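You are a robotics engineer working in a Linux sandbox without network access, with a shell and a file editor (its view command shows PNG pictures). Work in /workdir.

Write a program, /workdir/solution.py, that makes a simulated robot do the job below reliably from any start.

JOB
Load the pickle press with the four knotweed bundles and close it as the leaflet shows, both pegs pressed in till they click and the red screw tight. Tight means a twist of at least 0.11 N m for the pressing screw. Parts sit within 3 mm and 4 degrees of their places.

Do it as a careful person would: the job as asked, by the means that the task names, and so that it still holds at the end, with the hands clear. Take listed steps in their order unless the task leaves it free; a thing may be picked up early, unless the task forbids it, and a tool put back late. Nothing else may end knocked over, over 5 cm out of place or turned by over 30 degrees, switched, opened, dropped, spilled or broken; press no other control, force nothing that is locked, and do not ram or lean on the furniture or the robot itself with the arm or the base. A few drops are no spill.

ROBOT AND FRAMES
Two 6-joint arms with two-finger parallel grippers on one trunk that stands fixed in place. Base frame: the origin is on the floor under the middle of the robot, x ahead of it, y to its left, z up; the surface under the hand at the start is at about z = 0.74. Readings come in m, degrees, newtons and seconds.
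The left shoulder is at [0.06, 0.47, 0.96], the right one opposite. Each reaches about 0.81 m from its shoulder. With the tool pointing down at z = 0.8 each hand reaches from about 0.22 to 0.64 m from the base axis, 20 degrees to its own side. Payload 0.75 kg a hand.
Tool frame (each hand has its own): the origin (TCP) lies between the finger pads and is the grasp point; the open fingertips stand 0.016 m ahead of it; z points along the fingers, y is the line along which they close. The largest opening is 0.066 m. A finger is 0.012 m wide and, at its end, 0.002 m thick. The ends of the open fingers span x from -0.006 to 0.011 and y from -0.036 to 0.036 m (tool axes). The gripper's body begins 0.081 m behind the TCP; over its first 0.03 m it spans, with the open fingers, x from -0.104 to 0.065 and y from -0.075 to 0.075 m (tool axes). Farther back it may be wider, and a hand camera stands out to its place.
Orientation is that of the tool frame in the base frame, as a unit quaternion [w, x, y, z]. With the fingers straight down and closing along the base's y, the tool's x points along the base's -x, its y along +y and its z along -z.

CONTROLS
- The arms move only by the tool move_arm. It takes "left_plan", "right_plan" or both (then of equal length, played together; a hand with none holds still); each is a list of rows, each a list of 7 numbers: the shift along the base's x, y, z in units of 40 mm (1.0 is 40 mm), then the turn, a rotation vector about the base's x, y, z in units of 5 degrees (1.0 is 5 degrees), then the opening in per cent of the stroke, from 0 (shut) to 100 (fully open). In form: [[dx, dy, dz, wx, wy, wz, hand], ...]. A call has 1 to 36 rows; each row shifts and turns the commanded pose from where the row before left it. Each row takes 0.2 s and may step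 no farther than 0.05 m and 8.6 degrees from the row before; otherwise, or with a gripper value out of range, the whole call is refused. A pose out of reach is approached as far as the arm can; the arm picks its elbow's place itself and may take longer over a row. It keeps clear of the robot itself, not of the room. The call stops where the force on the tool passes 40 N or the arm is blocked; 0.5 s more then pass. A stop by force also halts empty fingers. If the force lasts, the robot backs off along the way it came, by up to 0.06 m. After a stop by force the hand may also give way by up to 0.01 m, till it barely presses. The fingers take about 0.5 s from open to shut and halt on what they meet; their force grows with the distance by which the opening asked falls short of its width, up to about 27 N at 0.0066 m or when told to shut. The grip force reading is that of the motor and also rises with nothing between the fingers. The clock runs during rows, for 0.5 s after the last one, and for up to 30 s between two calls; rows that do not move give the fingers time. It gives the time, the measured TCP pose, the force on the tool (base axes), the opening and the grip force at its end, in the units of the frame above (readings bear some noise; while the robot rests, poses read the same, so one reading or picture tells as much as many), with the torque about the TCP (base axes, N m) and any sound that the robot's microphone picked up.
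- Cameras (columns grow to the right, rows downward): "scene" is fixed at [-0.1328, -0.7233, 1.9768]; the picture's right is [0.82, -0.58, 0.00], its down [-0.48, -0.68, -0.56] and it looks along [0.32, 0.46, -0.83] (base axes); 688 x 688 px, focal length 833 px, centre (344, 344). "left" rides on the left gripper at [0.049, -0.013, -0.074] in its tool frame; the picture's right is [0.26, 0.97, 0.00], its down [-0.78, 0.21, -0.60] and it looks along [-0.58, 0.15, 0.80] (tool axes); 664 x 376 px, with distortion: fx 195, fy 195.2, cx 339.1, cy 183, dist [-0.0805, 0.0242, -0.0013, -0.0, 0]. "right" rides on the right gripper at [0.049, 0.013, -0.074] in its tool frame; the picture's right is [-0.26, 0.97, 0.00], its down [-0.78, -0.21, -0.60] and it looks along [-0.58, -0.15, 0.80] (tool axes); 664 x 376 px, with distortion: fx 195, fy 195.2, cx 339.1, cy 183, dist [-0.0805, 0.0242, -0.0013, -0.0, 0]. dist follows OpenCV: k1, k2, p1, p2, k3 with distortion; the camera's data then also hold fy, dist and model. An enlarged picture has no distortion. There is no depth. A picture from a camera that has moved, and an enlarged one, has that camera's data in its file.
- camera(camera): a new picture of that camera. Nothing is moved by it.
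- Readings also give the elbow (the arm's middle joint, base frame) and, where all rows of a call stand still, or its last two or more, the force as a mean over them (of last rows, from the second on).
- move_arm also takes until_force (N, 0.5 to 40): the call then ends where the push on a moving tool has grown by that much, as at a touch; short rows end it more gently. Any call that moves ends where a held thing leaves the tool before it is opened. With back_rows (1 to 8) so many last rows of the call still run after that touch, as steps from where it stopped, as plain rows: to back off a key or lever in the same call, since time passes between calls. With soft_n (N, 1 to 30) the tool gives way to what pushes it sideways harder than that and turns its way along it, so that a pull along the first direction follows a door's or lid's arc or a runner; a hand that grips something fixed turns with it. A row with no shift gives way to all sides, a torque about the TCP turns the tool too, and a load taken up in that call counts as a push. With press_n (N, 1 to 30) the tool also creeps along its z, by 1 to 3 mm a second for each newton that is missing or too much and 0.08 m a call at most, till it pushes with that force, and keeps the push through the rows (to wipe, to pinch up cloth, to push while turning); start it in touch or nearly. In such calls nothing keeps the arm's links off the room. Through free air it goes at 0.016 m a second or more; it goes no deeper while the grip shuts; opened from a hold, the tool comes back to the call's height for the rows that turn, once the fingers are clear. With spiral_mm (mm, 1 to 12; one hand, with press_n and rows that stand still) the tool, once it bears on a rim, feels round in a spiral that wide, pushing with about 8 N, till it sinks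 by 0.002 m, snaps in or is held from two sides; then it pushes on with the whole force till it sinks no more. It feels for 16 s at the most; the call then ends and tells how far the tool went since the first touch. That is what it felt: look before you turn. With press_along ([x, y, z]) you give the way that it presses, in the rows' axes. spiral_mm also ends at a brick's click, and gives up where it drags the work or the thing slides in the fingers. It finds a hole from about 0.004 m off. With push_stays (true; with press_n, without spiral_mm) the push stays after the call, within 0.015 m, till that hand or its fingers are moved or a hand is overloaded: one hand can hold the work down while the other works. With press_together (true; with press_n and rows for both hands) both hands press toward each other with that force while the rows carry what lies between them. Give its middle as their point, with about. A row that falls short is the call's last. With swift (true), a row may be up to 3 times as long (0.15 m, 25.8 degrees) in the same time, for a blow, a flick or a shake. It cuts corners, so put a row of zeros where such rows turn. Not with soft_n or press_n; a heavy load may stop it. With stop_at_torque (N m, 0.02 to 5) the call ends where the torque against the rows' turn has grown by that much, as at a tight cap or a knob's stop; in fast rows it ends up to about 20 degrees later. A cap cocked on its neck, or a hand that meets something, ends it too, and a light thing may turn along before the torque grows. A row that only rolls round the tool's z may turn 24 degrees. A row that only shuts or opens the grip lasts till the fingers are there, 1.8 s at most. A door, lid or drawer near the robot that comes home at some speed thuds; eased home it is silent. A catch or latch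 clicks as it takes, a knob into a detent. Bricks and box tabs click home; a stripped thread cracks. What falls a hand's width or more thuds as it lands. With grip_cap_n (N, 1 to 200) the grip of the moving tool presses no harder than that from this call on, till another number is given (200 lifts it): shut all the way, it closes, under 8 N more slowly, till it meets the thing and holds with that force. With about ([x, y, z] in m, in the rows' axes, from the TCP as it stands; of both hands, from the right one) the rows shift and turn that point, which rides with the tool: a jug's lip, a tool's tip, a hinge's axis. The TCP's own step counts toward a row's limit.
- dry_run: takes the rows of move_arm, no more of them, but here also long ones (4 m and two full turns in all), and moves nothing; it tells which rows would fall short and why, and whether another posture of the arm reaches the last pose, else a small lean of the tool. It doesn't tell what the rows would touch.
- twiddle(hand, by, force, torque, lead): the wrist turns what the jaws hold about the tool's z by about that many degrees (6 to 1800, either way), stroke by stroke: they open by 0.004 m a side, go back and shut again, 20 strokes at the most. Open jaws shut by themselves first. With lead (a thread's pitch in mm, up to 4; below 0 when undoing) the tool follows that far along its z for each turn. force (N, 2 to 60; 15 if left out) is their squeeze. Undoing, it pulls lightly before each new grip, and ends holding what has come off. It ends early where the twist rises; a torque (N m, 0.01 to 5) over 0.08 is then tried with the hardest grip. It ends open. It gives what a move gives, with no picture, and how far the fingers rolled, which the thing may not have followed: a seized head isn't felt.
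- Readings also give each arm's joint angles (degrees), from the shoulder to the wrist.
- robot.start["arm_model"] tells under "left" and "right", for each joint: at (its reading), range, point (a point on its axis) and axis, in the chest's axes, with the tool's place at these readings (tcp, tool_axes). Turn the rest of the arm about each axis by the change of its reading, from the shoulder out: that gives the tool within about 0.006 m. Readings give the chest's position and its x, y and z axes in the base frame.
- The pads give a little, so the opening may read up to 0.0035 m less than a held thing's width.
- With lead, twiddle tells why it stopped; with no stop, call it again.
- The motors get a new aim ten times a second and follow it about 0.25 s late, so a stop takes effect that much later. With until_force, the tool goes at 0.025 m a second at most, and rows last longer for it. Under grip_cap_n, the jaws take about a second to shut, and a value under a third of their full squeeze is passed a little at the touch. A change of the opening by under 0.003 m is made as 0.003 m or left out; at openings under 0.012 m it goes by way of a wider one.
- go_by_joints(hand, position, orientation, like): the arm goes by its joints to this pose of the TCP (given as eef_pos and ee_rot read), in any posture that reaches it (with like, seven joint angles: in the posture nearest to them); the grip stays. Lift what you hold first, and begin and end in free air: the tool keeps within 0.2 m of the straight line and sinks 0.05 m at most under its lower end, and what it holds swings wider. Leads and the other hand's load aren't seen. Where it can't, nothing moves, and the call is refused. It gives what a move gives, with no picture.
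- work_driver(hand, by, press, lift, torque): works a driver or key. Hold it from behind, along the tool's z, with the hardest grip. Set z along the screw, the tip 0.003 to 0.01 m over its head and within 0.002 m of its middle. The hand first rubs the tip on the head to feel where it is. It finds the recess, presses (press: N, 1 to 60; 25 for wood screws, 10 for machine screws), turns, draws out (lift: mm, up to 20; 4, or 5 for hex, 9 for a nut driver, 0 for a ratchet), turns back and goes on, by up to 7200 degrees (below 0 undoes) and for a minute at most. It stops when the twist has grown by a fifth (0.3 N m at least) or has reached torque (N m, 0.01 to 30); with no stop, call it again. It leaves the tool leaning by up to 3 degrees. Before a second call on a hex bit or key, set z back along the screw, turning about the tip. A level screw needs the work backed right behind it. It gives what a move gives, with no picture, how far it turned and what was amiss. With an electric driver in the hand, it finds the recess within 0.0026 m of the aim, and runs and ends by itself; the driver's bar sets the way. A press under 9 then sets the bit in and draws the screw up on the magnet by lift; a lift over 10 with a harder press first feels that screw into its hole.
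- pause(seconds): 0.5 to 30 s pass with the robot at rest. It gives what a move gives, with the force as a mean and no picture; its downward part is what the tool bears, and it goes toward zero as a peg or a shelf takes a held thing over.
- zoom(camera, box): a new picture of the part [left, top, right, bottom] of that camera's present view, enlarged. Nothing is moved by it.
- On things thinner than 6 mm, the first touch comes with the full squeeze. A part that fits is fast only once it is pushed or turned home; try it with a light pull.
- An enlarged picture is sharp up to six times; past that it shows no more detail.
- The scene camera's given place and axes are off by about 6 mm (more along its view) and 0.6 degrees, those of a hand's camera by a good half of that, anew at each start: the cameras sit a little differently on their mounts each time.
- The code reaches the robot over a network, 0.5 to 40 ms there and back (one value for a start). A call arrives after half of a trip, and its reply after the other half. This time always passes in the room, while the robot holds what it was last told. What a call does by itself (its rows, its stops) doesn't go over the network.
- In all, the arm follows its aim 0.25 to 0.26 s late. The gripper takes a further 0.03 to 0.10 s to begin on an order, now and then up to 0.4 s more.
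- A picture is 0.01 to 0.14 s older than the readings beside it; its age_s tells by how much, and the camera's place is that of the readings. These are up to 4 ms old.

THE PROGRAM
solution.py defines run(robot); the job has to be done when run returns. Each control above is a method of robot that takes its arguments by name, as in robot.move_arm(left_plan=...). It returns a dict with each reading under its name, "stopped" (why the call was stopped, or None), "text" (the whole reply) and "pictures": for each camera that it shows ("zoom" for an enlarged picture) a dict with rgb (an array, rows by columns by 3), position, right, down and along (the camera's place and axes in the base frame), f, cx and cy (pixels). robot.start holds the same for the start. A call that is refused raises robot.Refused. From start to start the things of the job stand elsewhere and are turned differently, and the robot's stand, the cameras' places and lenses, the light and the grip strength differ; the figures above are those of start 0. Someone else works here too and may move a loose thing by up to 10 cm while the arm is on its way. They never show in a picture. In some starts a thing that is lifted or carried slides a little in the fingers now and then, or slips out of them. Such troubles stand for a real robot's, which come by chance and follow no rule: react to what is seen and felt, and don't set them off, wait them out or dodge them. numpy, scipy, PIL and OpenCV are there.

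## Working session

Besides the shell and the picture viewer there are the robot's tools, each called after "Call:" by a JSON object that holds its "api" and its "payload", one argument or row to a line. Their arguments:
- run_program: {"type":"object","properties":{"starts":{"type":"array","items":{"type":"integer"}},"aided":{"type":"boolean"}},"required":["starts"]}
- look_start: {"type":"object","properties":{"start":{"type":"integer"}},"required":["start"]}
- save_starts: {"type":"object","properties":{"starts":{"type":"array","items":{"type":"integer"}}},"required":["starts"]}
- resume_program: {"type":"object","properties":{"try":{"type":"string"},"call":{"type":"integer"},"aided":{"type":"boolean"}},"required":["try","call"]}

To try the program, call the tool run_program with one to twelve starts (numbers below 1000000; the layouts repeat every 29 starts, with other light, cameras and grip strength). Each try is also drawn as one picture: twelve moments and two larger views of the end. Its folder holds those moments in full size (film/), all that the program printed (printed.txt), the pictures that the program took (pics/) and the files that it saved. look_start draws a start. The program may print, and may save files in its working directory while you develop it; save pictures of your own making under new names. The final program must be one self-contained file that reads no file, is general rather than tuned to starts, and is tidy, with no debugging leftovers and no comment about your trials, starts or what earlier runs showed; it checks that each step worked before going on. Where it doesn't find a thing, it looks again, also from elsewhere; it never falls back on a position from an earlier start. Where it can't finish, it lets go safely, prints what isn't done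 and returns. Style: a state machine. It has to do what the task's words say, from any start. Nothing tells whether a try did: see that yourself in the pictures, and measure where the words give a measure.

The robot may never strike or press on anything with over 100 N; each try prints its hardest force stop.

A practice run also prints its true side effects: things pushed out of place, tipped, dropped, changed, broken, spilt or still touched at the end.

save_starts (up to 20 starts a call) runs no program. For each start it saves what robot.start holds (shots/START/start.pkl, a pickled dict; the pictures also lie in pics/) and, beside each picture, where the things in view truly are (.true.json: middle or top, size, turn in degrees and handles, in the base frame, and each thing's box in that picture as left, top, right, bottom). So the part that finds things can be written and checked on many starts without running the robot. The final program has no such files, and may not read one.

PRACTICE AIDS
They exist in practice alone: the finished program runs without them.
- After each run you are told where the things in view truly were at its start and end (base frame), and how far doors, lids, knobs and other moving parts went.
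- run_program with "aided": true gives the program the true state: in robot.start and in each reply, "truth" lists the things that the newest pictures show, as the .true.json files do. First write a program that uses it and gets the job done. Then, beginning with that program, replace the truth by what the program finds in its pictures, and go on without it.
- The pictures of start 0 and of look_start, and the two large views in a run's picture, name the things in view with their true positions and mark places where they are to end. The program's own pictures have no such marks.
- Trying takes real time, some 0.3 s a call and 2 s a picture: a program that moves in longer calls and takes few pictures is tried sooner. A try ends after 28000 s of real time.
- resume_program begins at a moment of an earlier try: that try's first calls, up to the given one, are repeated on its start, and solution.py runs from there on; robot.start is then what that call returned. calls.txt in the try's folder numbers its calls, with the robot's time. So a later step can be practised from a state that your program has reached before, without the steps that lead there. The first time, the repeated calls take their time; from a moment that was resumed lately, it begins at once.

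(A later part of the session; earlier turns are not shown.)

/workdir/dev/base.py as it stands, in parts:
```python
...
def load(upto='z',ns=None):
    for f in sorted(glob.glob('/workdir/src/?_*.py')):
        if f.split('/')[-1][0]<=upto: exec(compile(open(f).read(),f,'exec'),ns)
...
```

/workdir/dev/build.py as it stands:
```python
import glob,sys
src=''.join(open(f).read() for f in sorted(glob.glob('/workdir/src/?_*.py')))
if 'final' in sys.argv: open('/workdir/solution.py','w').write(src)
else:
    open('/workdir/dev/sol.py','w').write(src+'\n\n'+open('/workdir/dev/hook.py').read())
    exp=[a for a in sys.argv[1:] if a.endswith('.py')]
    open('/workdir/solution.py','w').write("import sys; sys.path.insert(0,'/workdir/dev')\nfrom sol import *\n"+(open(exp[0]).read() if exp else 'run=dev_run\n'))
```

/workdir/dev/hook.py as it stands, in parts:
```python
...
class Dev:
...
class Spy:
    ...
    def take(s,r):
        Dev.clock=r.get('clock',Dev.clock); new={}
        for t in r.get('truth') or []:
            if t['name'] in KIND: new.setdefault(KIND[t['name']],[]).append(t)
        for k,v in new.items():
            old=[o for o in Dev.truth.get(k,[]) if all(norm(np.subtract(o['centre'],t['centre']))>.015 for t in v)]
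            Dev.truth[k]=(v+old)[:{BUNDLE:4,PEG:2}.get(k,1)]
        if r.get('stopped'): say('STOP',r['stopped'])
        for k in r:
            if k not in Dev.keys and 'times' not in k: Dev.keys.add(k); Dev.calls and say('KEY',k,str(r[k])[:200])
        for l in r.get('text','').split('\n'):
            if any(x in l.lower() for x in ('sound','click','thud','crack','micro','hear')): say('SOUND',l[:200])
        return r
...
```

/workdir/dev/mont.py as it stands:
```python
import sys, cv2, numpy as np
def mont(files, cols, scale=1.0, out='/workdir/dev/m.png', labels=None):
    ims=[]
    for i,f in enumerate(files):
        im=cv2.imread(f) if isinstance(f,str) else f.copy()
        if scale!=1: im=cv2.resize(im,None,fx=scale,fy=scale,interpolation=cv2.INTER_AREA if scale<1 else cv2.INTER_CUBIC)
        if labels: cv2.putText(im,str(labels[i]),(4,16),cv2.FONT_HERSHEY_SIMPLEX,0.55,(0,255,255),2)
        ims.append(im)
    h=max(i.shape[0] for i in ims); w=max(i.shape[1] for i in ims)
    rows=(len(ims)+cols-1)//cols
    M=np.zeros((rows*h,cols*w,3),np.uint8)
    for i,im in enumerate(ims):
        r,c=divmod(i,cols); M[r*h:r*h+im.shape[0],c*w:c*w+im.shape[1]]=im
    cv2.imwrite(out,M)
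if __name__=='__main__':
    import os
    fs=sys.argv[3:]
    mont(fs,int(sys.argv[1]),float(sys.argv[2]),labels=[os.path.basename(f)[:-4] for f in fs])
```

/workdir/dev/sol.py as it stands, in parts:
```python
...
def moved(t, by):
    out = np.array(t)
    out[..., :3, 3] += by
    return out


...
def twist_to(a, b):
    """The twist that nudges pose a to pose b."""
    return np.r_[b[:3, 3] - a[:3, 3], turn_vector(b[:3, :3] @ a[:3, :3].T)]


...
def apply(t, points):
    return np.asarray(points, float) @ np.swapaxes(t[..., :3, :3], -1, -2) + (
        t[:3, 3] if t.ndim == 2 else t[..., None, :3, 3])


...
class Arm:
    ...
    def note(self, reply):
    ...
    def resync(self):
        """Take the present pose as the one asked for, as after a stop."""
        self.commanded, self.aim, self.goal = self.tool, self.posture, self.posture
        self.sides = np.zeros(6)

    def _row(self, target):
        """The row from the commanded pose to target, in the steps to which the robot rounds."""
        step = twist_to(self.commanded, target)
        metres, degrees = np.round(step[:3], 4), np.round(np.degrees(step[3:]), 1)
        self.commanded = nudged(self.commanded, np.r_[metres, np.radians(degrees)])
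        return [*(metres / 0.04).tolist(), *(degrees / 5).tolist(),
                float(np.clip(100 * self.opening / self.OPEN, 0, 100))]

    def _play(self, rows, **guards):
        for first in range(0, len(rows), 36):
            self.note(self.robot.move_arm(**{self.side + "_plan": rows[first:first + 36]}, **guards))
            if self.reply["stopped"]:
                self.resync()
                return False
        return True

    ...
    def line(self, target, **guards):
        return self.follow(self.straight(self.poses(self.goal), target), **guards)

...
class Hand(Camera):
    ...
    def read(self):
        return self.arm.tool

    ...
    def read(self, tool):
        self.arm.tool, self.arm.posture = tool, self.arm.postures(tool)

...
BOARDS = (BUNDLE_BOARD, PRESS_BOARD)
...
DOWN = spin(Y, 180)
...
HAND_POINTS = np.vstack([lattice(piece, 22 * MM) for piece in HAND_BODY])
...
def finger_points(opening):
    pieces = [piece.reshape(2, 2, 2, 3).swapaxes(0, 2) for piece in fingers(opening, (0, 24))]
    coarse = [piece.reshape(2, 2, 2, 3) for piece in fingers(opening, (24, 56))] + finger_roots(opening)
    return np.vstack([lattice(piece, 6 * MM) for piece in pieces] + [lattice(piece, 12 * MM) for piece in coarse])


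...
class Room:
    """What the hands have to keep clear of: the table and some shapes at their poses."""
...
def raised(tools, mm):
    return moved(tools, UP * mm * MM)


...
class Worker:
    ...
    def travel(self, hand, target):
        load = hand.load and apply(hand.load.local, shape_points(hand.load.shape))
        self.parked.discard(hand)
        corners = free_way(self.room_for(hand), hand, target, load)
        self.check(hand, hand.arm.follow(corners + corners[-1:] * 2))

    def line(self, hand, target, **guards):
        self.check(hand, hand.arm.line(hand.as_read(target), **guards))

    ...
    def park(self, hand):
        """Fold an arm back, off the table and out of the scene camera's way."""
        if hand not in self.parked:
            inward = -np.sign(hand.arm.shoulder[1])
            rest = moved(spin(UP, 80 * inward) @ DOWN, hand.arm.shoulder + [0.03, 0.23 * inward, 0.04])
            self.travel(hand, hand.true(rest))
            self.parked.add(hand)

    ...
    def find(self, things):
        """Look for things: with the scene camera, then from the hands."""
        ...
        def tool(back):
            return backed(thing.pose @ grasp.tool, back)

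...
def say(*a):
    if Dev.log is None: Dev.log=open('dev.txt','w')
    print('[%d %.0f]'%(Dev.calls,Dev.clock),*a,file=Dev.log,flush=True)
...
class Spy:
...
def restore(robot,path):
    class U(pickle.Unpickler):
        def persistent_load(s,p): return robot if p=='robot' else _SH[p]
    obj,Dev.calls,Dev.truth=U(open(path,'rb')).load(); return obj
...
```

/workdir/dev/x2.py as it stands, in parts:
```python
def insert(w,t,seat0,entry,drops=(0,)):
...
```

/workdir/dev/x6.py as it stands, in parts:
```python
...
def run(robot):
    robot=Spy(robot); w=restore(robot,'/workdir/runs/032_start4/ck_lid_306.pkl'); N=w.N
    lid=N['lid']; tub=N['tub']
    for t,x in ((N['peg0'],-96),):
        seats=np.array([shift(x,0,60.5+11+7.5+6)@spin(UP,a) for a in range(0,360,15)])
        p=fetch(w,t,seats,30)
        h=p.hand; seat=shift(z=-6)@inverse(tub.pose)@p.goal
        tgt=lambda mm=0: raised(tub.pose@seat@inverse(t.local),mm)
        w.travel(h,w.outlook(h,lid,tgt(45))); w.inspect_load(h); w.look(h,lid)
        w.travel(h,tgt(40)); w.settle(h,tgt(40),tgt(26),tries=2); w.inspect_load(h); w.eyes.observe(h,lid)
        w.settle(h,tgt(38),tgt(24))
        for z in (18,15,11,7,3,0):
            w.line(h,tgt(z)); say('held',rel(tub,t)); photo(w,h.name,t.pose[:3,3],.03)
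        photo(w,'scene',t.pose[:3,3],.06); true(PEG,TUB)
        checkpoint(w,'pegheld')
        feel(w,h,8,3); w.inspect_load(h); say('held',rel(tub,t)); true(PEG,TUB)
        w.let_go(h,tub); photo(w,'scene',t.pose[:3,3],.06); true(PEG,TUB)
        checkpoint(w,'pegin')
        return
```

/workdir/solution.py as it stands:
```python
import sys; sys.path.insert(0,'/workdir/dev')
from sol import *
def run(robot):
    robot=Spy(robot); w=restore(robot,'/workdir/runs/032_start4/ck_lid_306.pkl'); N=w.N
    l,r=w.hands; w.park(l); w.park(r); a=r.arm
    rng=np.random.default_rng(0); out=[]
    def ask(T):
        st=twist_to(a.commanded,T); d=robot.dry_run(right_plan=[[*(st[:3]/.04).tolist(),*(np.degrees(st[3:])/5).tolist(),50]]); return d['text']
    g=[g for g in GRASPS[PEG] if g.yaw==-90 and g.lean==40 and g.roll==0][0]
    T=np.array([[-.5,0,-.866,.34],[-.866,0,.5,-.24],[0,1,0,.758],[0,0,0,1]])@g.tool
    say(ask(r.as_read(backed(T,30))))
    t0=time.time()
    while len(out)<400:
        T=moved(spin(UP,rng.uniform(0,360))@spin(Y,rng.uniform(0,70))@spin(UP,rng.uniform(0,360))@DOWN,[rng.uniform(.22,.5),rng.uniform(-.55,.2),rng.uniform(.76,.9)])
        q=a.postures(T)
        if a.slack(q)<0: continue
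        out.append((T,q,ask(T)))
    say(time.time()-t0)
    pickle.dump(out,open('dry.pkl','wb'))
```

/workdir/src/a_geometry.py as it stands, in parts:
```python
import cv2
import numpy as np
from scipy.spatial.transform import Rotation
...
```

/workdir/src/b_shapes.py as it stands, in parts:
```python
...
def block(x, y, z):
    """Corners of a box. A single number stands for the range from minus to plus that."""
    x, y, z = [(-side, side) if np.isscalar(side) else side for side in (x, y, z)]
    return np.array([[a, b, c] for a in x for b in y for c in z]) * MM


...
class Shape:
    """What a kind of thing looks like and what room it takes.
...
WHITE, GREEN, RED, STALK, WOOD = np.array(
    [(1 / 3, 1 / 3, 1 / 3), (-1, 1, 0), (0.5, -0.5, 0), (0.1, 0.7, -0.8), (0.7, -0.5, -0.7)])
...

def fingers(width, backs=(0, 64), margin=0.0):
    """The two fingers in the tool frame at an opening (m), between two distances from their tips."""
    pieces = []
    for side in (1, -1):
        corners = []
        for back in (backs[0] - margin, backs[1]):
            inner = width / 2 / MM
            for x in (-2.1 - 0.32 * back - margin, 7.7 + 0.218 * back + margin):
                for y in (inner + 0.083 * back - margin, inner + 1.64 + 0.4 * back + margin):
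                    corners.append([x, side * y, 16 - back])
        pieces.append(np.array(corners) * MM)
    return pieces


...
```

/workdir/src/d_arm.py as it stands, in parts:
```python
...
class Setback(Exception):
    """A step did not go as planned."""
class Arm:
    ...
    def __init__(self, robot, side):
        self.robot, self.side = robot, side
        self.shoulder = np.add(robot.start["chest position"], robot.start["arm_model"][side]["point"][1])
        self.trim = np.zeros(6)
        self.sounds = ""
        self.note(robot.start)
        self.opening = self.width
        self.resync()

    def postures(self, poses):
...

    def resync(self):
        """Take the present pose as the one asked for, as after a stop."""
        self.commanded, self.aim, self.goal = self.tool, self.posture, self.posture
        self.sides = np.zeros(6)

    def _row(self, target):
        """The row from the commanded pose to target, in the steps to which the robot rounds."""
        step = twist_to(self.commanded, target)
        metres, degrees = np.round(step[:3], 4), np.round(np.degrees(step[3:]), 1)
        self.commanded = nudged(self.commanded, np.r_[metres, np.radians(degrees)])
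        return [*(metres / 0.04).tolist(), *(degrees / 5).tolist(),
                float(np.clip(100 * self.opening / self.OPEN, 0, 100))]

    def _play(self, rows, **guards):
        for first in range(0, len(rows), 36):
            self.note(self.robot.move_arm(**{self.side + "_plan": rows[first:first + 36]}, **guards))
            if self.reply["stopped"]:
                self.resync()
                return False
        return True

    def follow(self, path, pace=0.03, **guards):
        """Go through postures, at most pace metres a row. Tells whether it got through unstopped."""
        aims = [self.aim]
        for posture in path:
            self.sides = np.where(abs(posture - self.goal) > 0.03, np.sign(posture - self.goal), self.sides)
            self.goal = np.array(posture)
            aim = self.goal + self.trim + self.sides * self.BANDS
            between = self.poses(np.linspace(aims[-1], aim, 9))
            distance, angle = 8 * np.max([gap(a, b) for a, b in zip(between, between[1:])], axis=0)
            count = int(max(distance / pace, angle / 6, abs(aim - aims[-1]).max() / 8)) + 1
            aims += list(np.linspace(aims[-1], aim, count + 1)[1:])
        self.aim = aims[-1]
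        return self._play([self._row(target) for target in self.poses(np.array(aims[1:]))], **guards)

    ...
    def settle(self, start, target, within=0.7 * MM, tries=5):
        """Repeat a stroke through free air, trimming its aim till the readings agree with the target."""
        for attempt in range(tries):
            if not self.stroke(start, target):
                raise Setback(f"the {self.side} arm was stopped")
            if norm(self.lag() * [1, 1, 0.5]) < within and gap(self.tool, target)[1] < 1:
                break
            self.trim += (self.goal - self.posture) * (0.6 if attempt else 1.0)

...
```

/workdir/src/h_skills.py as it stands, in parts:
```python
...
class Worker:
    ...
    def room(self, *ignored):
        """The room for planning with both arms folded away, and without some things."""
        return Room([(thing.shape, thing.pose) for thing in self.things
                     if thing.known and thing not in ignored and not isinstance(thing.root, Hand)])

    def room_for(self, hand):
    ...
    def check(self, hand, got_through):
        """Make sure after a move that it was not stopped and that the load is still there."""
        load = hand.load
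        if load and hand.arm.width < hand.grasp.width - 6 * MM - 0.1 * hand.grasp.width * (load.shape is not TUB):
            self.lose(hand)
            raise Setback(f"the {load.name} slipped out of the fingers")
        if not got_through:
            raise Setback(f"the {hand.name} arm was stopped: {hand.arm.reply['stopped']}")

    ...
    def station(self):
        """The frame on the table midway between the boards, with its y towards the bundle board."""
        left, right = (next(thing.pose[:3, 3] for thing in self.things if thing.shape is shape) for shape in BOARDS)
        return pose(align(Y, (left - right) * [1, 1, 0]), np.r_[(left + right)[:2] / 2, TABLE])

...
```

View /workdir/dev/m.png

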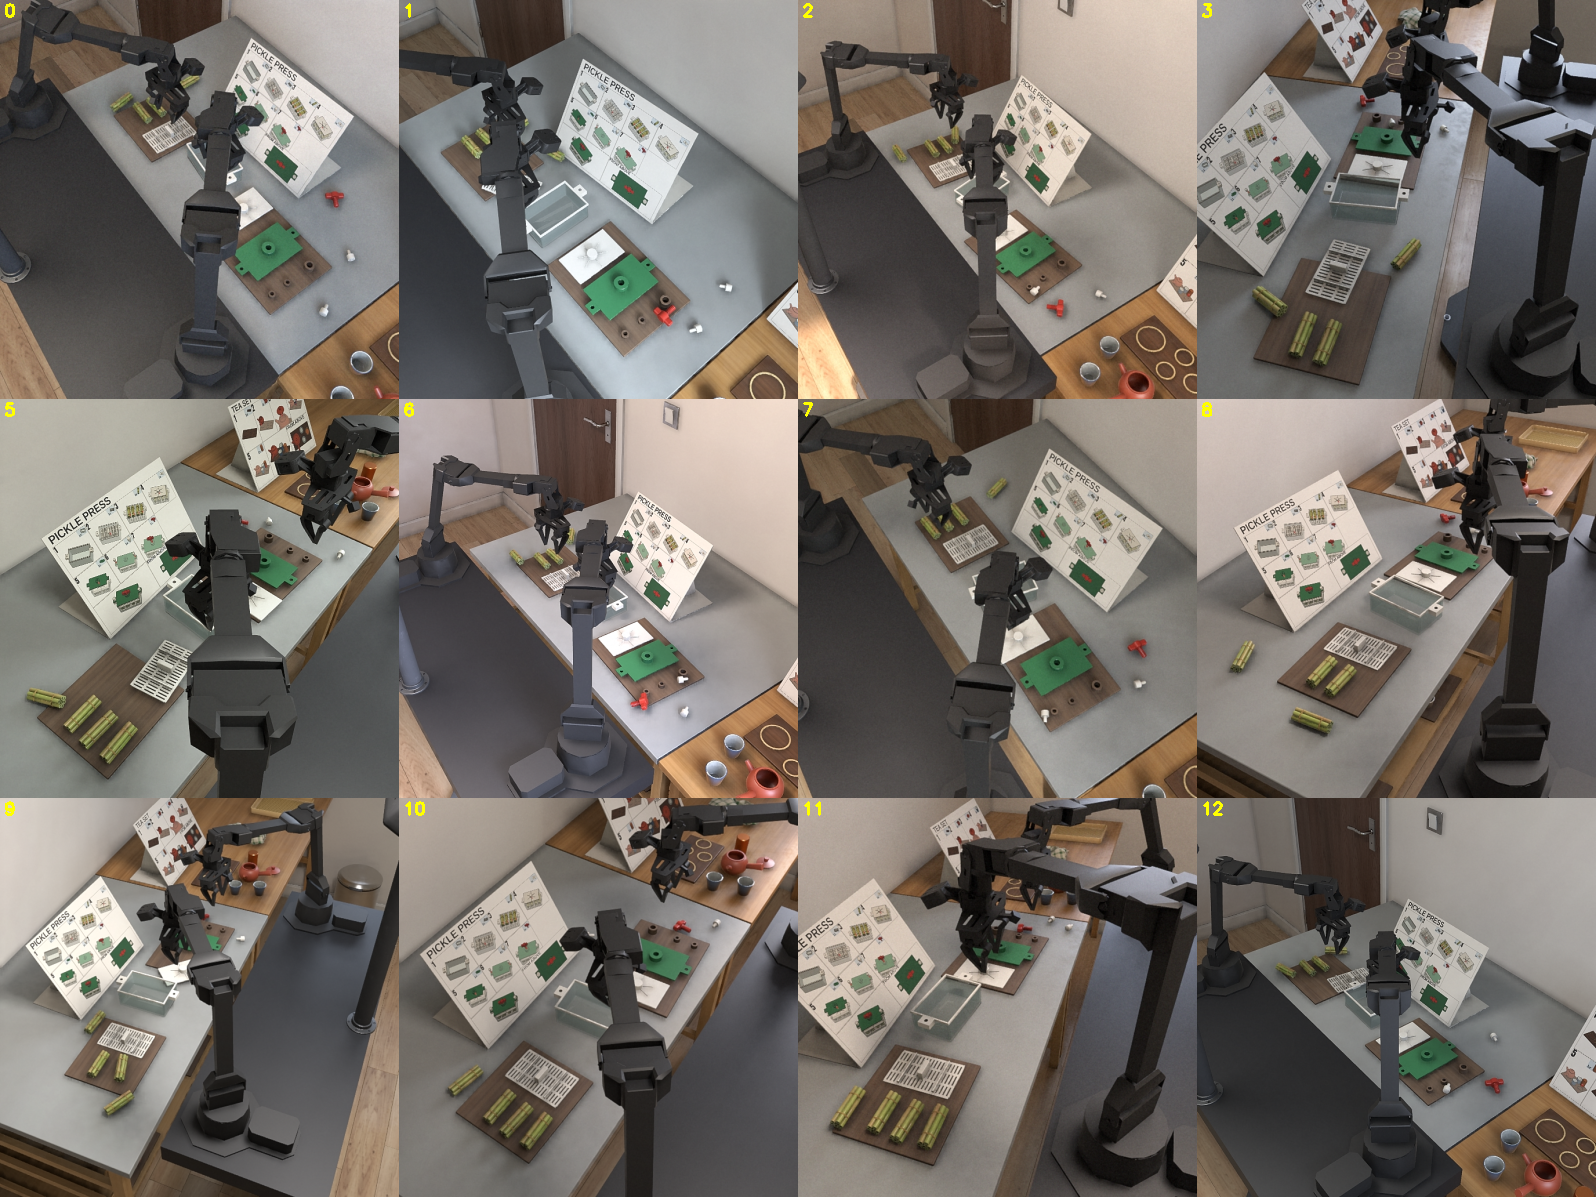

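Call:
{"api": "resume_program", "payload": {
  "try": "032_start4",
  "call": 306
}}

```text
start 4: the program ran to its end; ended at 470 s after 403 calls; force stops 0; side effects: none; picture: runs/036_start4/film.png
truly, at the start (base frame, m): pickle press tub middle [0.409, 0.067, 0.773], turned -143.0 degrees; drain grid middle [0.391, 0.267, 0.761], turned 0.0 degrees; knotweed bundle middle [0.306, 0.415, 0.762], turned 11.0 degrees; knotweed bundle middle [0.364, 0.394, 0.762], turned -2.0 degrees; knotweed bundle middle [0.418, 0.39, 0.762], turned 1.0 degrees; knotweed bundle middle [0.507, 0.439, 0.761], turned 131.0 degrees; pressing plate middle [0.368, -0.116, 0.758], turned 2.0 degrees; pickle press lid middle [0.387, -0.248, 0.761], turned 3.0 degrees; locking peg middle [0.348, -0.361, 0.758], turned -87.0 degrees; locking peg middle [0.539, -0.077, 0.75], turned -104.0 degrees; pressing screw middle [0.337, -0.459, 0.753], turned 33.0 degrees; pickle press board middle [0.386, -0.232, 0.754], turned -87.0 degrees; knotweed bundle board middle [0.391, 0.329, 0.744], turned -90.0 degrees; pickle press leaflet middle [0.679, 0.041, 0.873], turned -89.0 degrees
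truly, at the end (base frame, m): pickle press tub middle [0.362, 0.053, 0.773], turned -161.0 degrees; drain grid middle [0.36, 0.054, 0.757], turned -161.0 degrees; knotweed bundle middle [0.381, 0.06, 0.762], turned 19.0 degrees; knotweed bundle middle [0.305, 0.03, 0.762], turned 20.0 degrees; knotweed bundle middle [0.418, 0.07, 0.762], turned -158.0 degrees; knotweed bundle middle [0.34, 0.047, 0.762], turned -161.0 degrees; pressing plate middle [0.363, 0.055, 0.786], turned 19.0 degrees; pickle press lid middle [0.361, 0.052, 0.813], turned -161.0 degrees; locking peg middle [0.346, -0.361, 0.758], turned -177.0 degrees; locking peg middle [0.539, -0.077, 0.75], turned -104.0 degrees; pressing screw middle [0.337, -0.459, 0.753], turned 33.0 degrees; pickle press board middle [0.386, -0.232, 0.754], turned -87.0 degrees; knotweed bundle board middle [0.391, 0.329, 0.744], turned -90.0 degrees
```

```bash
cd /workdir; cat runs/036_start4/dev.txt | cut -c1-630 | head -20; python3 - <<'E'
import pickle,re,collections
o=pickle.load(open('/workdir/runs/036_start4/dry.pkl','rb'))
c=collections.Counter(re.sub(r'[-\d.]+','#',t)[:300] for _,_,t in o)
for k,v in c.most_common(12): print(v,k)
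E
```

```text
[307 459] KEY left_mean force [0.3, 0.05, -2.94]
[307 459] KEY right_mean force [4.64, 7.61, -1.82]
[307 459] KEY left joints allow a turn about the tool's z of [170.0, -170.0]
[307 459] travel left [0.09 0.24 1.  ] q [-83. 103. 113.   0.  79.  -3.] bias [-2.3  4.8 -1.4 -0.5  1.4  1.6]
[308 466] KEY right joints allow a turn about the tool's z of [170.0, -170.0]
[308 466] travel right [ 0.09 -0.24  1.  ] q [ 81. 102. 111.   2.  80.   0.] bias [ 0.6 -5.2  1.4  1.7  3.6 -3. ]
[309 466] KEY right hand would fall short row 1 (row 1: the arm would meet the robot's body; short by 0.043 m and 11.0 degrees; no clear posture reaches the last pose from here; it does with the tool turned by [7.0, 13.0, 0.0] degrees about t
[309 466] right hand would fall short: row 1 (row 1: the arm would meet the robot's body; short by 0.043 m and 11.0 degrees; no clear posture reaches the last pose from here; it does with the tool turned by [7.0, 13.0, 0.0] degrees about the base axes)
[310 466] KEY every row is in reach 
[709 466] 29.219396591186523
322 every row is in reach
56 right hand would fall short: row # (row #: joint # at its end (# is at the shoulder); short by # m and # degrees; another posture of the arm reaches the last pose)
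10 right hand would fall short: row # (row #: the arm would meet the robot's body; short by # m and # degrees; no clear posture reaches the last pose from here; it does with the tool turned by [#, #, #] degrees about the base axes)
8 right hand would fall short: row # (row #: the arm would meet the robot's body; short by # m and # degrees; another posture of the arm reaches the last pose)
2 right hand would fall short: row # (row #: the arm can't take that pose from this posture; short by # m and # degrees; another posture of the arm reaches the last pose)
1 right hand would fall short: row # (row #: joint # at its end (# is at the shoulder); short by # m and # degrees; no clear posture reaches the last pose from here; it does with the tool turned by [#, #, #] degrees about the base axes)
1 right hand would fall short: row # (row #: joint # at its end (# is at the shoulder); short by # m and # degrees; no clear posture reaches the last pose from here)
```

```bash
cd /workdir; cat > dev/t16.py <<'E'
import sys; sys.path.insert(0,'/workdir/dev')
from sol import *
o=pickle.load(open('/workdir/runs/036_start4/dry.pkl','rb'))
P=np.vstack([HAND_POINTS,finger_points(.033)])
rows=[]
for T,q,t in o:
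    p=apply(T,P)
    tag='ok' if 'every' in t else 'BODY' if 'body' in t else 'joint'
    rows.append((tag,T,q,t,[p[p[:,2]<z,0].min() if (p[:,2]<z).any() else 9 for z in (.80,.82,.84,.86,.88)]))
for tag,T,q,t,m in sorted(rows,key=lambda r:r[4][2])[:45]:
    print(tag,np.array(m).round(3).tolist(),T[:3,3].round(2),q.round(), 'noposture' if 'no clear' in t else '', t[t.find('short by'):][:32] if tag!='ok' else '')
print()
for tag,T,q,t,m in sorted(rows,key=lambda r:r[4][2])[45:]:
    if tag=='BODY' or 'no clear' in t: print(tag,np.array(m).round(3).tolist(),T[:3,3].round(2),q.round(), t[40:150])
E
python3 dev/t16.py
```

```text
BODY [0.032, 0.021, 0.021, 0.021, 0.021] [ 0.23 -0.16  0.79] [ 85.  48. 109. -57.  57. -35.] noposture short by 0.045 m and 16.0 degree
joint [0.094, 0.091, 0.065, 0.035, 0.02] [ 0.24 -0.14  0.79] [  88.   45.  113.  -81.   58. -104.] noposture short by 0.123 m and 77.0 degree
BODY [0.115, 0.092, 0.077, 0.073, 0.048] [0.25 0.   0.78] [ 86.  25.  63. -53.  75. 118.] noposture short by 0.067 m and 18.0 degree
BODY [0.111, 0.101, 0.099, 0.073, 0.047] [ 0.24 -0.21  0.8 ] [  78.   56.  143. -130.   55.  -52.] noposture short by 0.054 m and 38.0 degree
BODY [0.143, 0.121, 0.102, 0.093, 0.073] [ 0.24 -0.21  0.8 ] [ 80.  41.  99. -43.  81. 153.] noposture short by 0.031 m and 16.0 degree
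BODY [0.117, 0.117, 0.117, 0.088, 0.088] [ 0.32 -0.12  0.81] [ 77.  41. 103. -83.  62.  -9.] noposture short by 0.062 m and 17.0 degree
BODY [0.126, 0.124, 0.123, 0.116, 0.077] [ 0.26 -0.11  0.86] [ 83.  33.  75. -54.  98. -13.] noposture short by 0.024 m and 7.0 degrees
BODY [0.155, 0.135, 0.129, 0.116, 0.116] [ 0.31 -0.52  0.78] [  11.   66.  147. -109.   31.  -50.] noposture short by 0.083 m and 19.0 degree
ok [0.173, 0.131, 0.131, 0.131, 0.131] [ 0.31 -0.23  0.88] [  67.   68.  143. -126.   57.  -43.]  
ok [0.178, 0.174, 0.131, 0.131, 0.131] [0.35 0.09 0.77] [ 76.  17.  53. -74.  51. 151.]  
BODY [0.184, 0.155, 0.147, 0.137, 0.131] [ 0.25 -0.24  0.76] [ 67.  52. 115. -36.  47. 131.]  short by 0.028 m and 11.0 degree
joint [0.162, 0.155, 0.149, 0.146, 0.14] [0.31 0.05 0.79] [ 60.  38.  93. 146.  22.  96.] noposture short by 0.06 m and 16.0 degrees
joint [0.156, 0.156, 0.156, 0.156, 0.156] [0.24 0.08 0.77] [ 67.  35.  78.  47.  20. 139.]  short by 0.049 m and 20.0 degree
BODY [0.178, 0.17, 0.156, 0.148, 0.148] [ 0.31 -0.36  0.76] [ 60.  34. 113. -59.  74. 124.]  short by 0.079 m and 25.0 degree
joint [9.0, 0.188, 0.158, 0.134, 0.12] [ 0.29 -0.01  0.83] [  78.   45.   98.  -97.   40. -166.]  short by 0.048 m and 16.0 degree
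BODY [0.187, 0.169, 0.158, 0.15, 0.138] [ 0.26 -0.49  0.79] [ 40.  63. 148. -76.  46.  74.]  short by 0.064 m and 11.0 degree
ok [0.175, 0.159, 0.159, 0.159, 0.159] [ 0.37 -0.02  0.83] [ 73.  22.  51. -57.  82. -77.]  
BODY [0.201, 0.191, 0.159, 0.159, 0.159] [ 0.23 -0.48  0.8 ] [ 40.  56. 134. -42.  61. 165.] noposture short by 0.1 m and 50.0 degrees;
ok [9.0, 9.0, 0.159, 0.13, 0.13] [ 0.32 -0.    0.88] [ 80.  38.  73. -71.  71. -10.]  
ok [9.0, 9.0, 0.164, 0.139, 0.114] [ 0.27 -0.33  0.84] [ 73.  67. 139. -73.  58. 158.]  
BODY [0.211, 0.184, 0.165, 0.151, 0.11] [ 0.23 -0.42  0.8 ] [-26.  74. 150.  65.  42. 121.] noposture short by 0.109 m and 29.0 degree
ok [0.242, 0.226, 0.175, 0.169, 0.155] [0.27 0.06 0.79] [ 74.  36.  70. -28.  36.  62.]  
BODY [0.208, 0.186, 0.176, 0.171, 0.171] [0.23 0.15 0.77] [69. 21. 47. 28. 42. 34.]  short by 0.133 m and 19.0 degree
ok [0.194, 0.194, 0.181, 0.165, 0.165] [ 0.4  -0.4   0.82] [  37.   48.  139. -128.   70.  -58.]  
joint [0.203, 0.194, 0.184, 0.142, 0.115] [ 0.22 -0.08  0.8 ] [ 62.  57. 107.  32.  24. 169.]  short by 0.011 m and 5.0 degrees
ok [0.19, 0.186, 0.186, 0.186, 0.186] [ 0.27 -0.37  0.86] [ 57.  53. 112. -37.  89. -29.]  
ok [9.0, 0.212, 0.19, 0.165, 0.137] [0.22 0.13 0.84] [ 81.  29.  47. -25.  54. 129.]  
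ok [0.288, 0.262, 0.191, 0.151, 0.145] [ 0.32 -0.38  0.8 ] [  42.   66.  132.  -60.   39. -118.]  
ok [0.204, 0.2, 0.194, 0.19, 0.19] [ 0.23 -0.39  0.8 ] [ 19.  79. 139.   9.  37. 108.]  
ok [0.21, 0.204, 0.194, 0.183, 0.183] [ 0.23 -0.26  0.8 ] [  50.   72.  127.    3.   35. -160.]  
ok [0.202, 0.196, 0.194, 0.186, 0.173] [ 0.22 -0.27  0.81] [ 55.  55. 106.  -6.  71.  -4.]  
ok [0.205, 0.2, 0.196, 0.19, 0.189] [ 0.23 -0.11  0.81] [ 62.  50.  89.   7.  61. 135.]  
ok [0.212, 0.21, 0.198, 0.198, 0.163] [ 0.23 -0.05  0.79] [67. 45. 83.  3. 52. 60.]  
ok [0.205, 0.199, 0.199, 0.199, 0.199] [ 0.22 -0.33  0.82] [ -1.  51. 126.  48.  72. -15.]  
ok [9.0, 0.203, 0.202, 0.201, 0.201] [ 0.22 -0.21  0.83] [  41.   64.  113.   33.   57. -115.]  
joint [9.0, 0.264, 0.202, 0.175, 0.162] [ 0.26 -0.18  0.84] [ 33.  64. 126.  81.  45.  89.]  short by 0.078 m and 49.0 degree
ok [9.0, 9.0, 0.203, 0.198, 0.189] [ 0.22 -0.19  0.85] [ 61.  71. 114.  -1.  45.  84.]  
ok [9.0, 9.0, 0.204, 0.162, 0.162] [ 0.31 -0.35  0.88] [  66.   71.  152. -106.   65.   71.]  
BODY [0.205, 0.204, 0.204, 0.204, 0.185] [ 0.23 -0.02  0.78] [ 60.  38.  76.  27.  56. -46.]  short by 0.092 m and 6.0 degrees
BODY [0.208, 0.206, 0.204, 0.2, 0.191] [ 0.23 -0.14  0.79] [57. 47. 91. 13. 61.  7.]  short by 0.064 m and 10.0 degree
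ok [9.0, 9.0, 0.204, 0.167, 0.161] [ 0.26 -0.36  0.88] [ 59.  65. 117. -34.  84. -32.]  
ok [0.221, 0.208, 0.204, 0.204, 0.204] [ 0.28 -0.45  0.78] [ 41.  45. 122. -45.  67. 117.]  
ok [0.23, 0.221, 0.206, 0.18, 0.18] [ 0.26 -0.01  0.8 ] [ 61.  48.  94.  43.  22. -98.]  
ok [0.24, 0.214, 0.207, 0.172, 0.154] [ 0.35 -0.15  0.82] [  58.   51.  127. -148.   53.  115.]  
ok [9.0, 0.212, 0.208, 0.201, 0.196] [ 0.24 -0.26  0.82] [ 43.  72. 123.  12.  43. 104.]  

BODY [9.0, 0.229, 0.21, 0.17, 0.153] [ 0.24 -0.37  0.84] [-13.  81. 150.  70.  49. 168.] 1: the arm would meet the robot's body; short by 0.032 m and 7.0 degrees; no clear posture reaches the last po
BODY [9.0, 0.25, 0.229, 0.229, 0.229] [ 0.38 -0.5   0.88] [-39.  68. 133.  84.  60.  10.] 1: the arm would meet the robot's body; short by 0.147 m and 58.0 degrees; another posture of the arm reaches 
BODY [0.233, 0.233, 0.233, 0.233, 0.218] [ 0.37 -0.38  0.86] [-11.  65. 145. 123.  60. -13.] 1: the arm would meet the robot's body; short by 0.093 m and 45.0 degrees; another posture of the arm reaches 
```

```bash
cd /workdir; cat > dev/x7.py <<'E'
def short(r): return [l[:400] for l in r['text'].split('\n') if not l.startswith(('left_','right_','chest','clock'))]
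def sync(a):
    q=Rotation.from_matrix(a.tool[:3,:3]).as_quat(); want=a.tool
    a.note(a.robot.go_by_joints(hand=a.side,position=a.tool[:3,3].tolist(),orientation=np.roll(q,1).tolist(),like=a.reply[a.side+'_joint angles']))
    say('SYNC',short(a.reply),twist_to(want,a.tool)*1000); a.resync(); a.commanded=want
def run(robot):
    robot=Spy(robot); w=restore(robot,'/workdir/runs/032_start4/ck_lid_306.pkl'); N=w.N
    l,r=w.hands; w.park(l); w.park(r); a=r.arm
    A=moved(DOWN,[.25,-.2,.9]); w.travel(r,A); w.line(r,raised(A,-10))
    for x in (.1,):
        w.line(r,moved(DOWN,[x,-.2,.86])); say(short(a.reply))
        w.line(r,moved(DOWN,[x,-.2,.78])); say(short(a.reply))
        w.line(r,moved(DOWN,[x,-.2,.9])); say(short(a.reply))
        w.line(r,A); w.line(r,raised(A,-10))
    sync(a); w.line(r,A);  w.line(r,raised(A,-10))
    B=moved(DOWN,[.36,-.2,.775]); w.line(r,raised(B,20)); w.line(r,B)
    a._play([a._row(a.commanded)]*8,press_n=8); say(short(a.reply),a.tool[:3,3],a.force)
    a._play([a._row(a.commanded)]*3); say(short(a.reply),a.tool[:3,3],a.force)
    sync(a); say(a.tool[:3,3],a.force); w.line(r,raised(B,30)); w.line(r,raised(B,20))
E
python3 dev/build.py dev/x7.py
```

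```text
(no output)
```

Call:
{"api": "resume_program", "payload": {
  "try": "032_start4",
  "call": 306
}}

```text
start 4: the program ran to its end; ended at 501 s after 19 calls; force stops 0; side effects: none; picture: runs/037_start4/film.png
truly, at the start (base frame, m): pickle press tub middle [0.409, 0.067, 0.773], turned -143.0 degrees; drain grid middle [0.391, 0.267, 0.761], turned 0.0 degrees; knotweed bundle middle [0.306, 0.415, 0.762], turned 11.0 degrees; knotweed bundle middle [0.364, 0.394, 0.762], turned -2.0 degrees; knotweed bundle middle [0.418, 0.39, 0.762], turned 1.0 degrees; knotweed bundle middle [0.507, 0.439, 0.761], turned 131.0 degrees; pressing plate middle [0.368, -0.116, 0.758], turned 2.0 degrees; pickle press lid middle [0.387, -0.248, 0.761], turned 3.0 degrees; locking peg middle [0.348, -0.361, 0.758], turned -87.0 degrees; locking peg middle [0.539, -0.077, 0.75], turned -104.0 degrees; pressing screw middle [0.337, -0.459, 0.753], turned 33.0 degrees; pickle press board middle [0.386, -0.232, 0.754], turned -87.0 degrees; knotweed bundle board middle [0.391, 0.329, 0.744], turned -90.0 degrees; pickle press leaflet middle [0.679, 0.041, 0.873], turned -89.0 degrees
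truly, at the end (base frame, m): pickle press tub middle [0.362, 0.053, 0.773], turned -161.0 degrees; drain grid middle [0.36, 0.054, 0.757], turned -161.0 degrees; knotweed bundle middle [0.381, 0.06, 0.762], turned 19.0 degrees; knotweed bundle middle [0.305, 0.03, 0.762], turned 20.0 degrees; knotweed bundle middle [0.418, 0.07, 0.762], turned -158.0 degrees; knotweed bundle middle [0.34, 0.047, 0.762], turned -161.0 degrees; pressing plate middle [0.363, 0.055, 0.786], turned 19.0 degrees; pickle press lid middle [0.361, 0.052, 0.813], turned -161.0 degrees; locking peg middle [0.346, -0.361, 0.758], turned -177.0 degrees; locking peg middle [0.539, -0.077, 0.75], turned -104.0 degrees; pressing screw middle [0.337, -0.459, 0.753], turned 33.0 degrees; pickle press board middle [0.386, -0.232, 0.754], turned -87.0 degrees; pickle press leaflet middle [0.679, 0.041, 0.873], turned -89.0 degrees; knotweed bundle board middle [0.391, 0.329, 0.744], turned -90.0 degrees; blue tea bowl middle [0.373, -0.638, 0.763], turned -90.0 degrees
```

```bash
cd /workdir; cat runs/037_start4/dev.txt | cut -c1-630 | tail -n +7; tail -3 runs/037_start4/printed.txt
```

```text
[309 469] travel right [ 0.25 -0.2   0.9 ] q [ 57.  76. 106.  -1.  59.  54.] bias [ 0.6 -5.2  1.4  1.7  3.6 -3. ]
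[310 471] line right [ 250.3 -197.6  899.8] lag [-0.3 -2.4 -9.8] F [0.5 0.6 1.6] w 42.1
[311 474] line right [  99.  -197.7  869.5] lag [ 1.  -2.3 -9.5] F [0.8 0.7 1.7] w 42.1
[311 474] ["right joints allow a turn about the tool's z of: [90.0, -250.0]"]
[312 475] KEY right hand out of reach, approached as far as the arm can row 2 (row 2: the arm would meet the robot's body; short by 0.01 m and 0.0 degrees)
[312 475] line right [  98.8 -198.   854.7] lag [  1.2  -2.  -74.7] F [-0.4  0.1  2.6] w 42.1
[312 475] ["right hand out of reach, approached as far as the arm can: row 2 (row 2: the arm would meet the robot's body; short by 0.01 m and 0.0 degrees)", "right joints allow a turn about the tool's z of: [10.0, -20.0]"]
[313 479] line right [  97.8 -196.2  971.1] lag [  2.2  -3.8 -71.1] F [ 0.   0.8 -4. ] w 42.1
[313 479] ["right joints allow a turn about the tool's z of: [90.0, -250.0]"]
[314 482] line right [ 248.7 -196.3  969.9] lag [  1.3  -3.7 -69.9] F [-2.6 -4.1 -2.4] w 42.1
[315 484] line right [ 249.8 -196.4  961.7] lag [  0.2  -3.6 -71.7] F [0.3 0.1 2. ] w 42.1
[316 484] SYNC [] [ 0.   -0.1  -1.1  -2.05  1.94 -0.03]
[317 487] line right [ 246.8 -200.3  895.6] lag [3.2 0.3 4.4] F [1.3 1.7 3.1] w 42.1
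[318 488] line right [ 246.7 -200.1  886.2] lag [3.3 0.1 3.8] F [0.2 1.8 2.5] w 42.1
[319 492] line right [ 356.2 -202.2  791.2] lag [3.8 2.2 3.8] F [-2.6 -1.4  1.8] w 42.1
[320 493] line right [ 357.1 -202.3  771.4] lag [2.9 2.3 3.6] F [-0.7 -0.2  2.3] w 42.1
[321 495] ["right joints allow a turn about the tool's z of: [130.0, -220.0]"] [ 0.36 -0.2   0.76] [ 0.5 -0.1  5.4]
[322 496] ["right joints allow a turn about the tool's z of: [130.0, -220.0]"] [ 0.36 -0.2   0.76] [0.6 1.6 3.4]
[323 497] SYNC [] [0. 0. 0. 0. 0. 0.]
[323 497] [ 0.36 -0.2   0.76] [ 0.8 -0.3  6.9]
[324 499] line right [ 356.7 -201.5  799.3] lag [3.3 1.5 5.7] F [ 0.9  0.5 -4. ] w 42.1
[325 501] line right [ 357.2 -201.2  791.5] lag [2.8 1.2 3.5] F [1.1 0.2 1.8] w 42.1
```

```bash
cd /workdir
python3 - <<'E'
p='/workdir/src/d_arm.py'; s=open(p).read()
s=s.replace('''        self.sounds = ""
        self.note(robot.start)
        self.opening = self.width
        self.resync()
''','''        self.note(robot.start)
        self.opening, self.trouble = self.width, None
        self._restart()
''')
a=s.index('    def resync'); b=s.index('    def _row')
s=s[:a]+'''    def _restart(self):
        self.commanded, self.aim, self.goal = self.tool, self.posture, self.posture
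        self.sides = np.zeros(6)

    def resync(self):
        """Make the present pose the one asked for, after the robot has changed that by itself."""
        self._restart()
        turned_by = np.roll(Rotation.from_matrix(self.tool[:3, :3]).as_quat(), 1)
        with suppress(self.robot.Refused):
            self.note(self.robot.go_by_joints(hand=self.side, position=self.tool[:3, 3].tolist(),
                                              orientation=turned_by.tolist(),
                                              like=self.reply[self.side + "_joint angles"]))

'''+s[b:]
a=s.index('    def _play'); b=s.index('    def follow')
s=s[:a]+'''    def _play(self, rows, **guards):
        for first in range(0, len(rows), 36):
            self.note(self.robot.move_arm(**{self.side + "_plan": rows[first:first + 36]}, **guards))
            self.trouble = self.reply["stopped"] or ("out of reach" if "out of reach" in self.reply["text"] else None)
            if self.trouble or "press_n" in guards:
                self.resync()
            if self.trouble:
                return False
        return True

'''+s[b:]
s=s.replace('raise Setback(f"the {self.side} arm was stopped")','raise Setback(f"the {self.side} arm was held back: {self.trouble}")')
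open(p,'w').write(s)
p='/workdir/src/a_geometry.py'; s=open(p).read()
s=s.replace('import cv2\n','from contextlib import suppress\n\nimport cv2\n',1); open(p,'w').write(s)
p='/workdir/src/b_shapes.py'; s=open(p).read()
s=s.replace('''

def fingers(''','''ROBOT_BODY = Shape(WHITE, [block((-400, 178), 650, (700, 820))]
                   + [block((-40, 160), (y - 100, y + 100), (820, 1030)) for y in (-470, 470)])
NEXT_TABLE = Shape(WHITE, [block((-200, 500), (-1200, -645), (0, 280))])


def fingers(''',1); open(p,'w').write(s)
p='/workdir/src/h_skills.py'; s=open(p).read()
s=s.replace('''        return Room([(thing.shape, thing.pose) for thing in self.things
                     if thing.known and thing not in ignored and not isinstance(thing.root, Hand)])
''','''        fixed = [(ROBOT_BODY, np.eye(4))]
        if all(thing.known for thing in self.things if thing.shape in BOARDS):
            fixed.append((NEXT_TABLE, self.station()))
        return Room(fixed + [(thing.shape, thing.pose) for thing in self.things
                             if thing.known and thing not in ignored and not isinstance(thing.root, Hand)])
''')
s=s.replace('''was stopped: {hand.arm.reply['stopped']}")''','''was held back: {hand.arm.trouble}")''')
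open(p,'w').write(s)
p='/workdir/dev/hook.py'; s=open(p).read()
s=s.replace("        if r.get('stopped'): say('STOP',r['stopped'])","        if r.get('stopped'): say('STOP',r['stopped'])\n        if 'out of reach' in r.get('text',''): say('REACH',[l for l in r['text'].split('\\n') if 'out of reach' in l][0][-150:])")
s=s.replace("if k not in Dev.keys and 'times' not in k:","if k not in Dev.keys and not any(x in k for x in ('times','allow','mean force','stopped in')):")
open(p,'w').write(s)
p='/workdir/dev/x6.py'; s=open(p).read()
s=s.replace("; a.resync()\n    say('FEEL',short(a.reply),'F',a.force)","\n    say('FEEL',a.trouble,'F',a.force)")
s=s.replace("    lid=N['lid']; tub=N['tub']\n","    lid=N['lid']; tub=N['tub']\n    for h in w.hands: h.arm.resync()\n")
open(p,'w').write(s)
E
python3 dev/build.py dev/x6.py
```

```text
(no output)
```

Call:
{"api": "resume_program", "payload": {
  "try": "032_start4",
  "call": 306,
  "aided": true
}}

```text
start 4: the program ran to its end; ended at 564 s after 69 calls; force stops 0; side effects: none; picture: runs/038_start4/film.png
truly, at the start (base frame, m): pickle press tub middle [0.409, 0.067, 0.773], turned -143.0 degrees; drain grid middle [0.391, 0.267, 0.761], turned 0.0 degrees; knotweed bundle middle [0.306, 0.415, 0.762], turned 11.0 degrees; knotweed bundle middle [0.364, 0.394, 0.762], turned -2.0 degrees; knotweed bundle middle [0.418, 0.39, 0.762], turned 1.0 degrees; knotweed bundle middle [0.507, 0.439, 0.761], turned 131.0 degrees; pressing plate middle [0.368, -0.116, 0.758], turned 2.0 degrees; pickle press lid middle [0.387, -0.248, 0.761], turned 3.0 degrees; locking peg middle [0.348, -0.361, 0.758], turned -87.0 degrees; locking peg middle [0.539, -0.077, 0.75], turned -104.0 degrees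; pressing screw middle [0.337, -0.459, 0.753], turned 33.0 degrees; pickle press board middle [0.386, -0.232, 0.754], turned -87.0 degrees; knotweed bundle board middle [0.391, 0.329, 0.744], turned -90.0 degrees; pickle press leaflet middle [0.679, 0.041, 0.873], turned -89.0 degrees
truly, at the end (base frame, m): pickle press tub middle [0.362, 0.053, 0.773], turned -161.0 degrees; drain grid middle [0.36, 0.054, 0.757], turned -161.0 degrees; knotweed bundle middle [0.382, 0.06, 0.762], turned 19.0 degrees; knotweed bundle middle [0.305, 0.03, 0.762], turned 20.0 degrees; knotweed bundle middle [0.419, 0.07, 0.762], turned -158.0 degrees; knotweed bundle middle [0.34, 0.048, 0.762], turned -161.0 degrees; pressing plate middle [0.363, 0.055, 0.786], turned 19.0 degrees; pickle press lid middle [0.362, 0.052, 0.813], turned -161.0 degrees; locking peg middle [0.234, 0.008, 0.75], turned -161.0 degrees; locking peg middle [0.539, -0.077, 0.75], turned -104.0 degrees; pressing screw middle [0.337, -0.459, 0.753], turned 33.0 degrees; pickle press board middle [0.386, -0.232, 0.754], turned -87.0 degrees; knotweed bundle board middle [0.391, 0.329, 0.744], turned -90.0 degrees; pickle press leaflet middle [0.679, 0.041, 0.873], turned -89.0 degrees
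```

```bash
cd /workdir; cat runs/038_start4/dev.txt | cut -c1-230 | tail -n +27; cat runs/038_start4/printed.txt | tail -3
```

```text
[330 494] grip right 34.8 -> 35.1 0.0
[331 497] line right [ 433.8 -281.4  806.3] lag [ 0.4 -0.   4.2] F [ 1.4  0.1 -3.8] w 35.1
[331 497] TRUE [([0.426, -0.289, 0.758], -117.0, 90), ([0.539, -0.077, 0.75], -104.0, 90)]
[331 497] direct 3.217817145744778 1.2035725116729736 [ inf 0.39] [1.35 1.41]
[332 499] grip right 33.0 -> 32.0 0.0
[333 503] travel right [ 0.38 -0.26  0.82] q [ 56.  55. 111. -63.  51. -50.] bias [ 2.5 -5.1 -0.4  3.7  1.9 -3.5]
[334 503]  measure right peg0 span 16/13 match 0.96 shown 1.00 surp 3.0 [-2.9 13.2  0.9  2.   2.7  4.5] err [-4.9 15.3 -0.5] yaw 1.4
[335 503]  measure right peg0 span 3/2 match 0.97 shown 1.00 surp 0.5 [ 0.1  0.1 -0.   0.1  0.2  0.1] err [-2.9  6.2 -1.3] yaw 0.5
[336 505] travel right [ 0.39 -0.27  0.8 ] q [ 52.  54. 111. -65.  44. -53.] bias [  4.  -12.5  -2.2   2.6   1.   -4.3]
[338 509] settle right lag [-0.7  0.2 -0.2] trim [-0.1  0.8 -0.4 -0.3  0.1 -0. ]
[339 509]  measure right peg0 span 3/1 match 0.96 shown 1.00 surp 1.3 [-1.2 -0.4 -0.3  0.4 -0.1  0.1] err [-4.2  5.7 -1.6] yaw 0.7
[340 511] settle right lag [-0.6  0.1 -0.1] trim [-0.1  0.8 -0.4 -0.3  0.1 -0. ]
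[341 513] line right [ 415.8 -279.5  765.2] lag [-1.6  0.7 -0.5] F [-2.5 -3.   2.8] w 32.0
[342 513]  measure right peg0 span 3/1 match 0.96 shown 1.00 surp 0.7 [-0.1  0.3  0.1 -0.   0.2  0.1] err [-3.6  6.2 -1.2] yaw 0.3
[343 514] grip right 0.0 -> 18.3 32.6
[344 516] line right [ 417.  -279.8  788.9] lag [-0.4  0.5  1.1] F [ 2.6  1.8 -4.1] w 18.3
[344 516] TOOK peg0 right yaw lean roll -90 40 0 cost 3.2
[345 516] inhand True [-2.2 -0.2 -0.7  0.   0.1 -0. ]
[346 522] travel right [0.27 0.01 0.87] q [  54.   48.   85.   63.   44. -104.] bias [  5.2 -12.2  -1.6   2.5   2.   -4.6]
[347 522] inhand True [-1.6 -0.  -2.4  0.1 -0.5 -0.3]
[348 522]  measure right lid span 19/5 match 0.95 shown 0.58 surp 2.7 [  2.5 -11.6  -6.9   0.7  -1.2  -1.5] err [  1.2 -11.7  -6.9] yaw -1.7
[349 524] travel right [0.27 0.01 0.86] q [  54.   48.   88.   67.   41. -109.] bias [ 5.1 -2.8  7.2  1.8  3.1 -3.2]
[351 528] settle right lag [-0.4 -0.5  0.5] trim [ 0.1  0.9 -0.6 -0.3  0.   0.5]
[352 528] inhand True [-1.7 -0.1 -2.5  0.1 -0.5 -0.3]
[353 528]  measure right lid span 4/1 match 0.83 shown 0.79 surp 2.0 [-0.9  0.5  0.1 -0.  -0.   0.6] err [-2.1 -0.3 -0.1] yaw 0.4
[356 534] settle right lag [ 0.4 -0.   0.5] trim [-0.   1.  -0.3  0.3  0.2  0. ]
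[357 536] line right [271.2  13.7 841.9] lag [0.  0.2 0.5] F [1.5 1.  2.1] w 18.3
[357 536] held [-95.9  -0.2  96.5] yaw -0.0 tilt 0.1
[359 538] line right [271.4  14.  841.5] lag [-0.2 -0.1 -2.1] F [ 0.6 -0.6  4.4] w 18.3
[359 538] held [-95.6   0.1  96.2] yaw -0.0 tilt 0.2
[361 539] line right [271.7  14.6 841.3] lag [-0.5 -0.7 -5.9] F [-1.  -2.4  7.6] w 18.3
[361 539] held [-95.1   0.6  96. ] yaw -0.2 tilt 0.7
[363 541] line right [272.   16.  841.2] lag [-0.8 -2.1 -9.8] F [-0.4 -2.1 11. ] w 18.3
[363 541] held [-94.3   1.8  95.9] yaw -0.4 tilt 1.0
[365 542] line right [272.5  17.  840.9] lag [ -1.3  -3.1 -13.5] F [-3.5 -6.  17.3] w 18.3
[365 542] held [-93.5   2.7  95.7] yaw -0.7 tilt 1.5
[367 544] line right [272.5  17.8 840.8] lag [ -1.3  -3.9 -16.4] F [-3.2 -5.6 17.8] w 18.3
[367 544] held [-93.2   3.5  95.6] yaw -0.7 tilt 1.7
[369 544] TRUE [([0.274, 0.028, 0.826], -83.0, 0), ([0.539, -0.077, 0.75], -104.0, 90), ([0.362, 0.053, 0.773], -161.0, 0)]
[370 560] KEY the right tool went since the first touch [-0.0003, -0.0017, 0.0001]
[371 561] FEEL None F [ 0.1 -1.5  6.1]
[372 561] inhand True [-1.7 -0.1 -2.5  0.1 -0.5 -0.3]
[372 561] held [-92.7   2.4  95.5] yaw -1.6 tilt 1.1
[372 561] TRUE [([0.274, 0.026, 0.826], -84.0, 0), ([0.539, -0.077, 0.75], -104.0, 90), ([0.362, 0.053, 0.773], -161.0, 0)]
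[373 562] grip right 24.0 -> 24.6 0.0
[374 564] KEY heard thud
[374 564] SOUND heard: thud
[374 564] line right [283.3 -16.  867.8] lag [ 0.  -0.2  1.5] F [ 3.8  5.  -4.1] w 24.6
[375 564] TRUE [([0.234, 0.008, 0.75], -161.0, 90), ([0.539, -0.077, 0.75], -104.0, 90), ([0.362, 0.053, 0.773], -161.0, 0)]
```

```bash
cd /workdir; ls runs/038_start4/v | tail -18 | tr '\n' ' '; cd runs/038_start4/v; python3 /workdir/dev/mont.py 3 0.9 0342* 0345* 0347* 0348* 0353* 0358* 0360* 0368* 0369*
```

```text
0334_right_peg0.jpg 0335_right_peg0.jpg 0339_right_peg0.jpg 0342_right_peg0.jpg 0345_held_peg0.jpg 0347_held_peg0.jpg 0348_right_lid.jpg 0352_held_peg0.jpg 0353_right_lid.jpg 0358_photo.jpg 0360_photo.jpg 0362_photo.jpg 0364_photo.jpg 0366_photo.jpg 0368_photo.jpg 0369_photo.jpg 0372_held_peg0.jpg 0375_photo.jpg 
```

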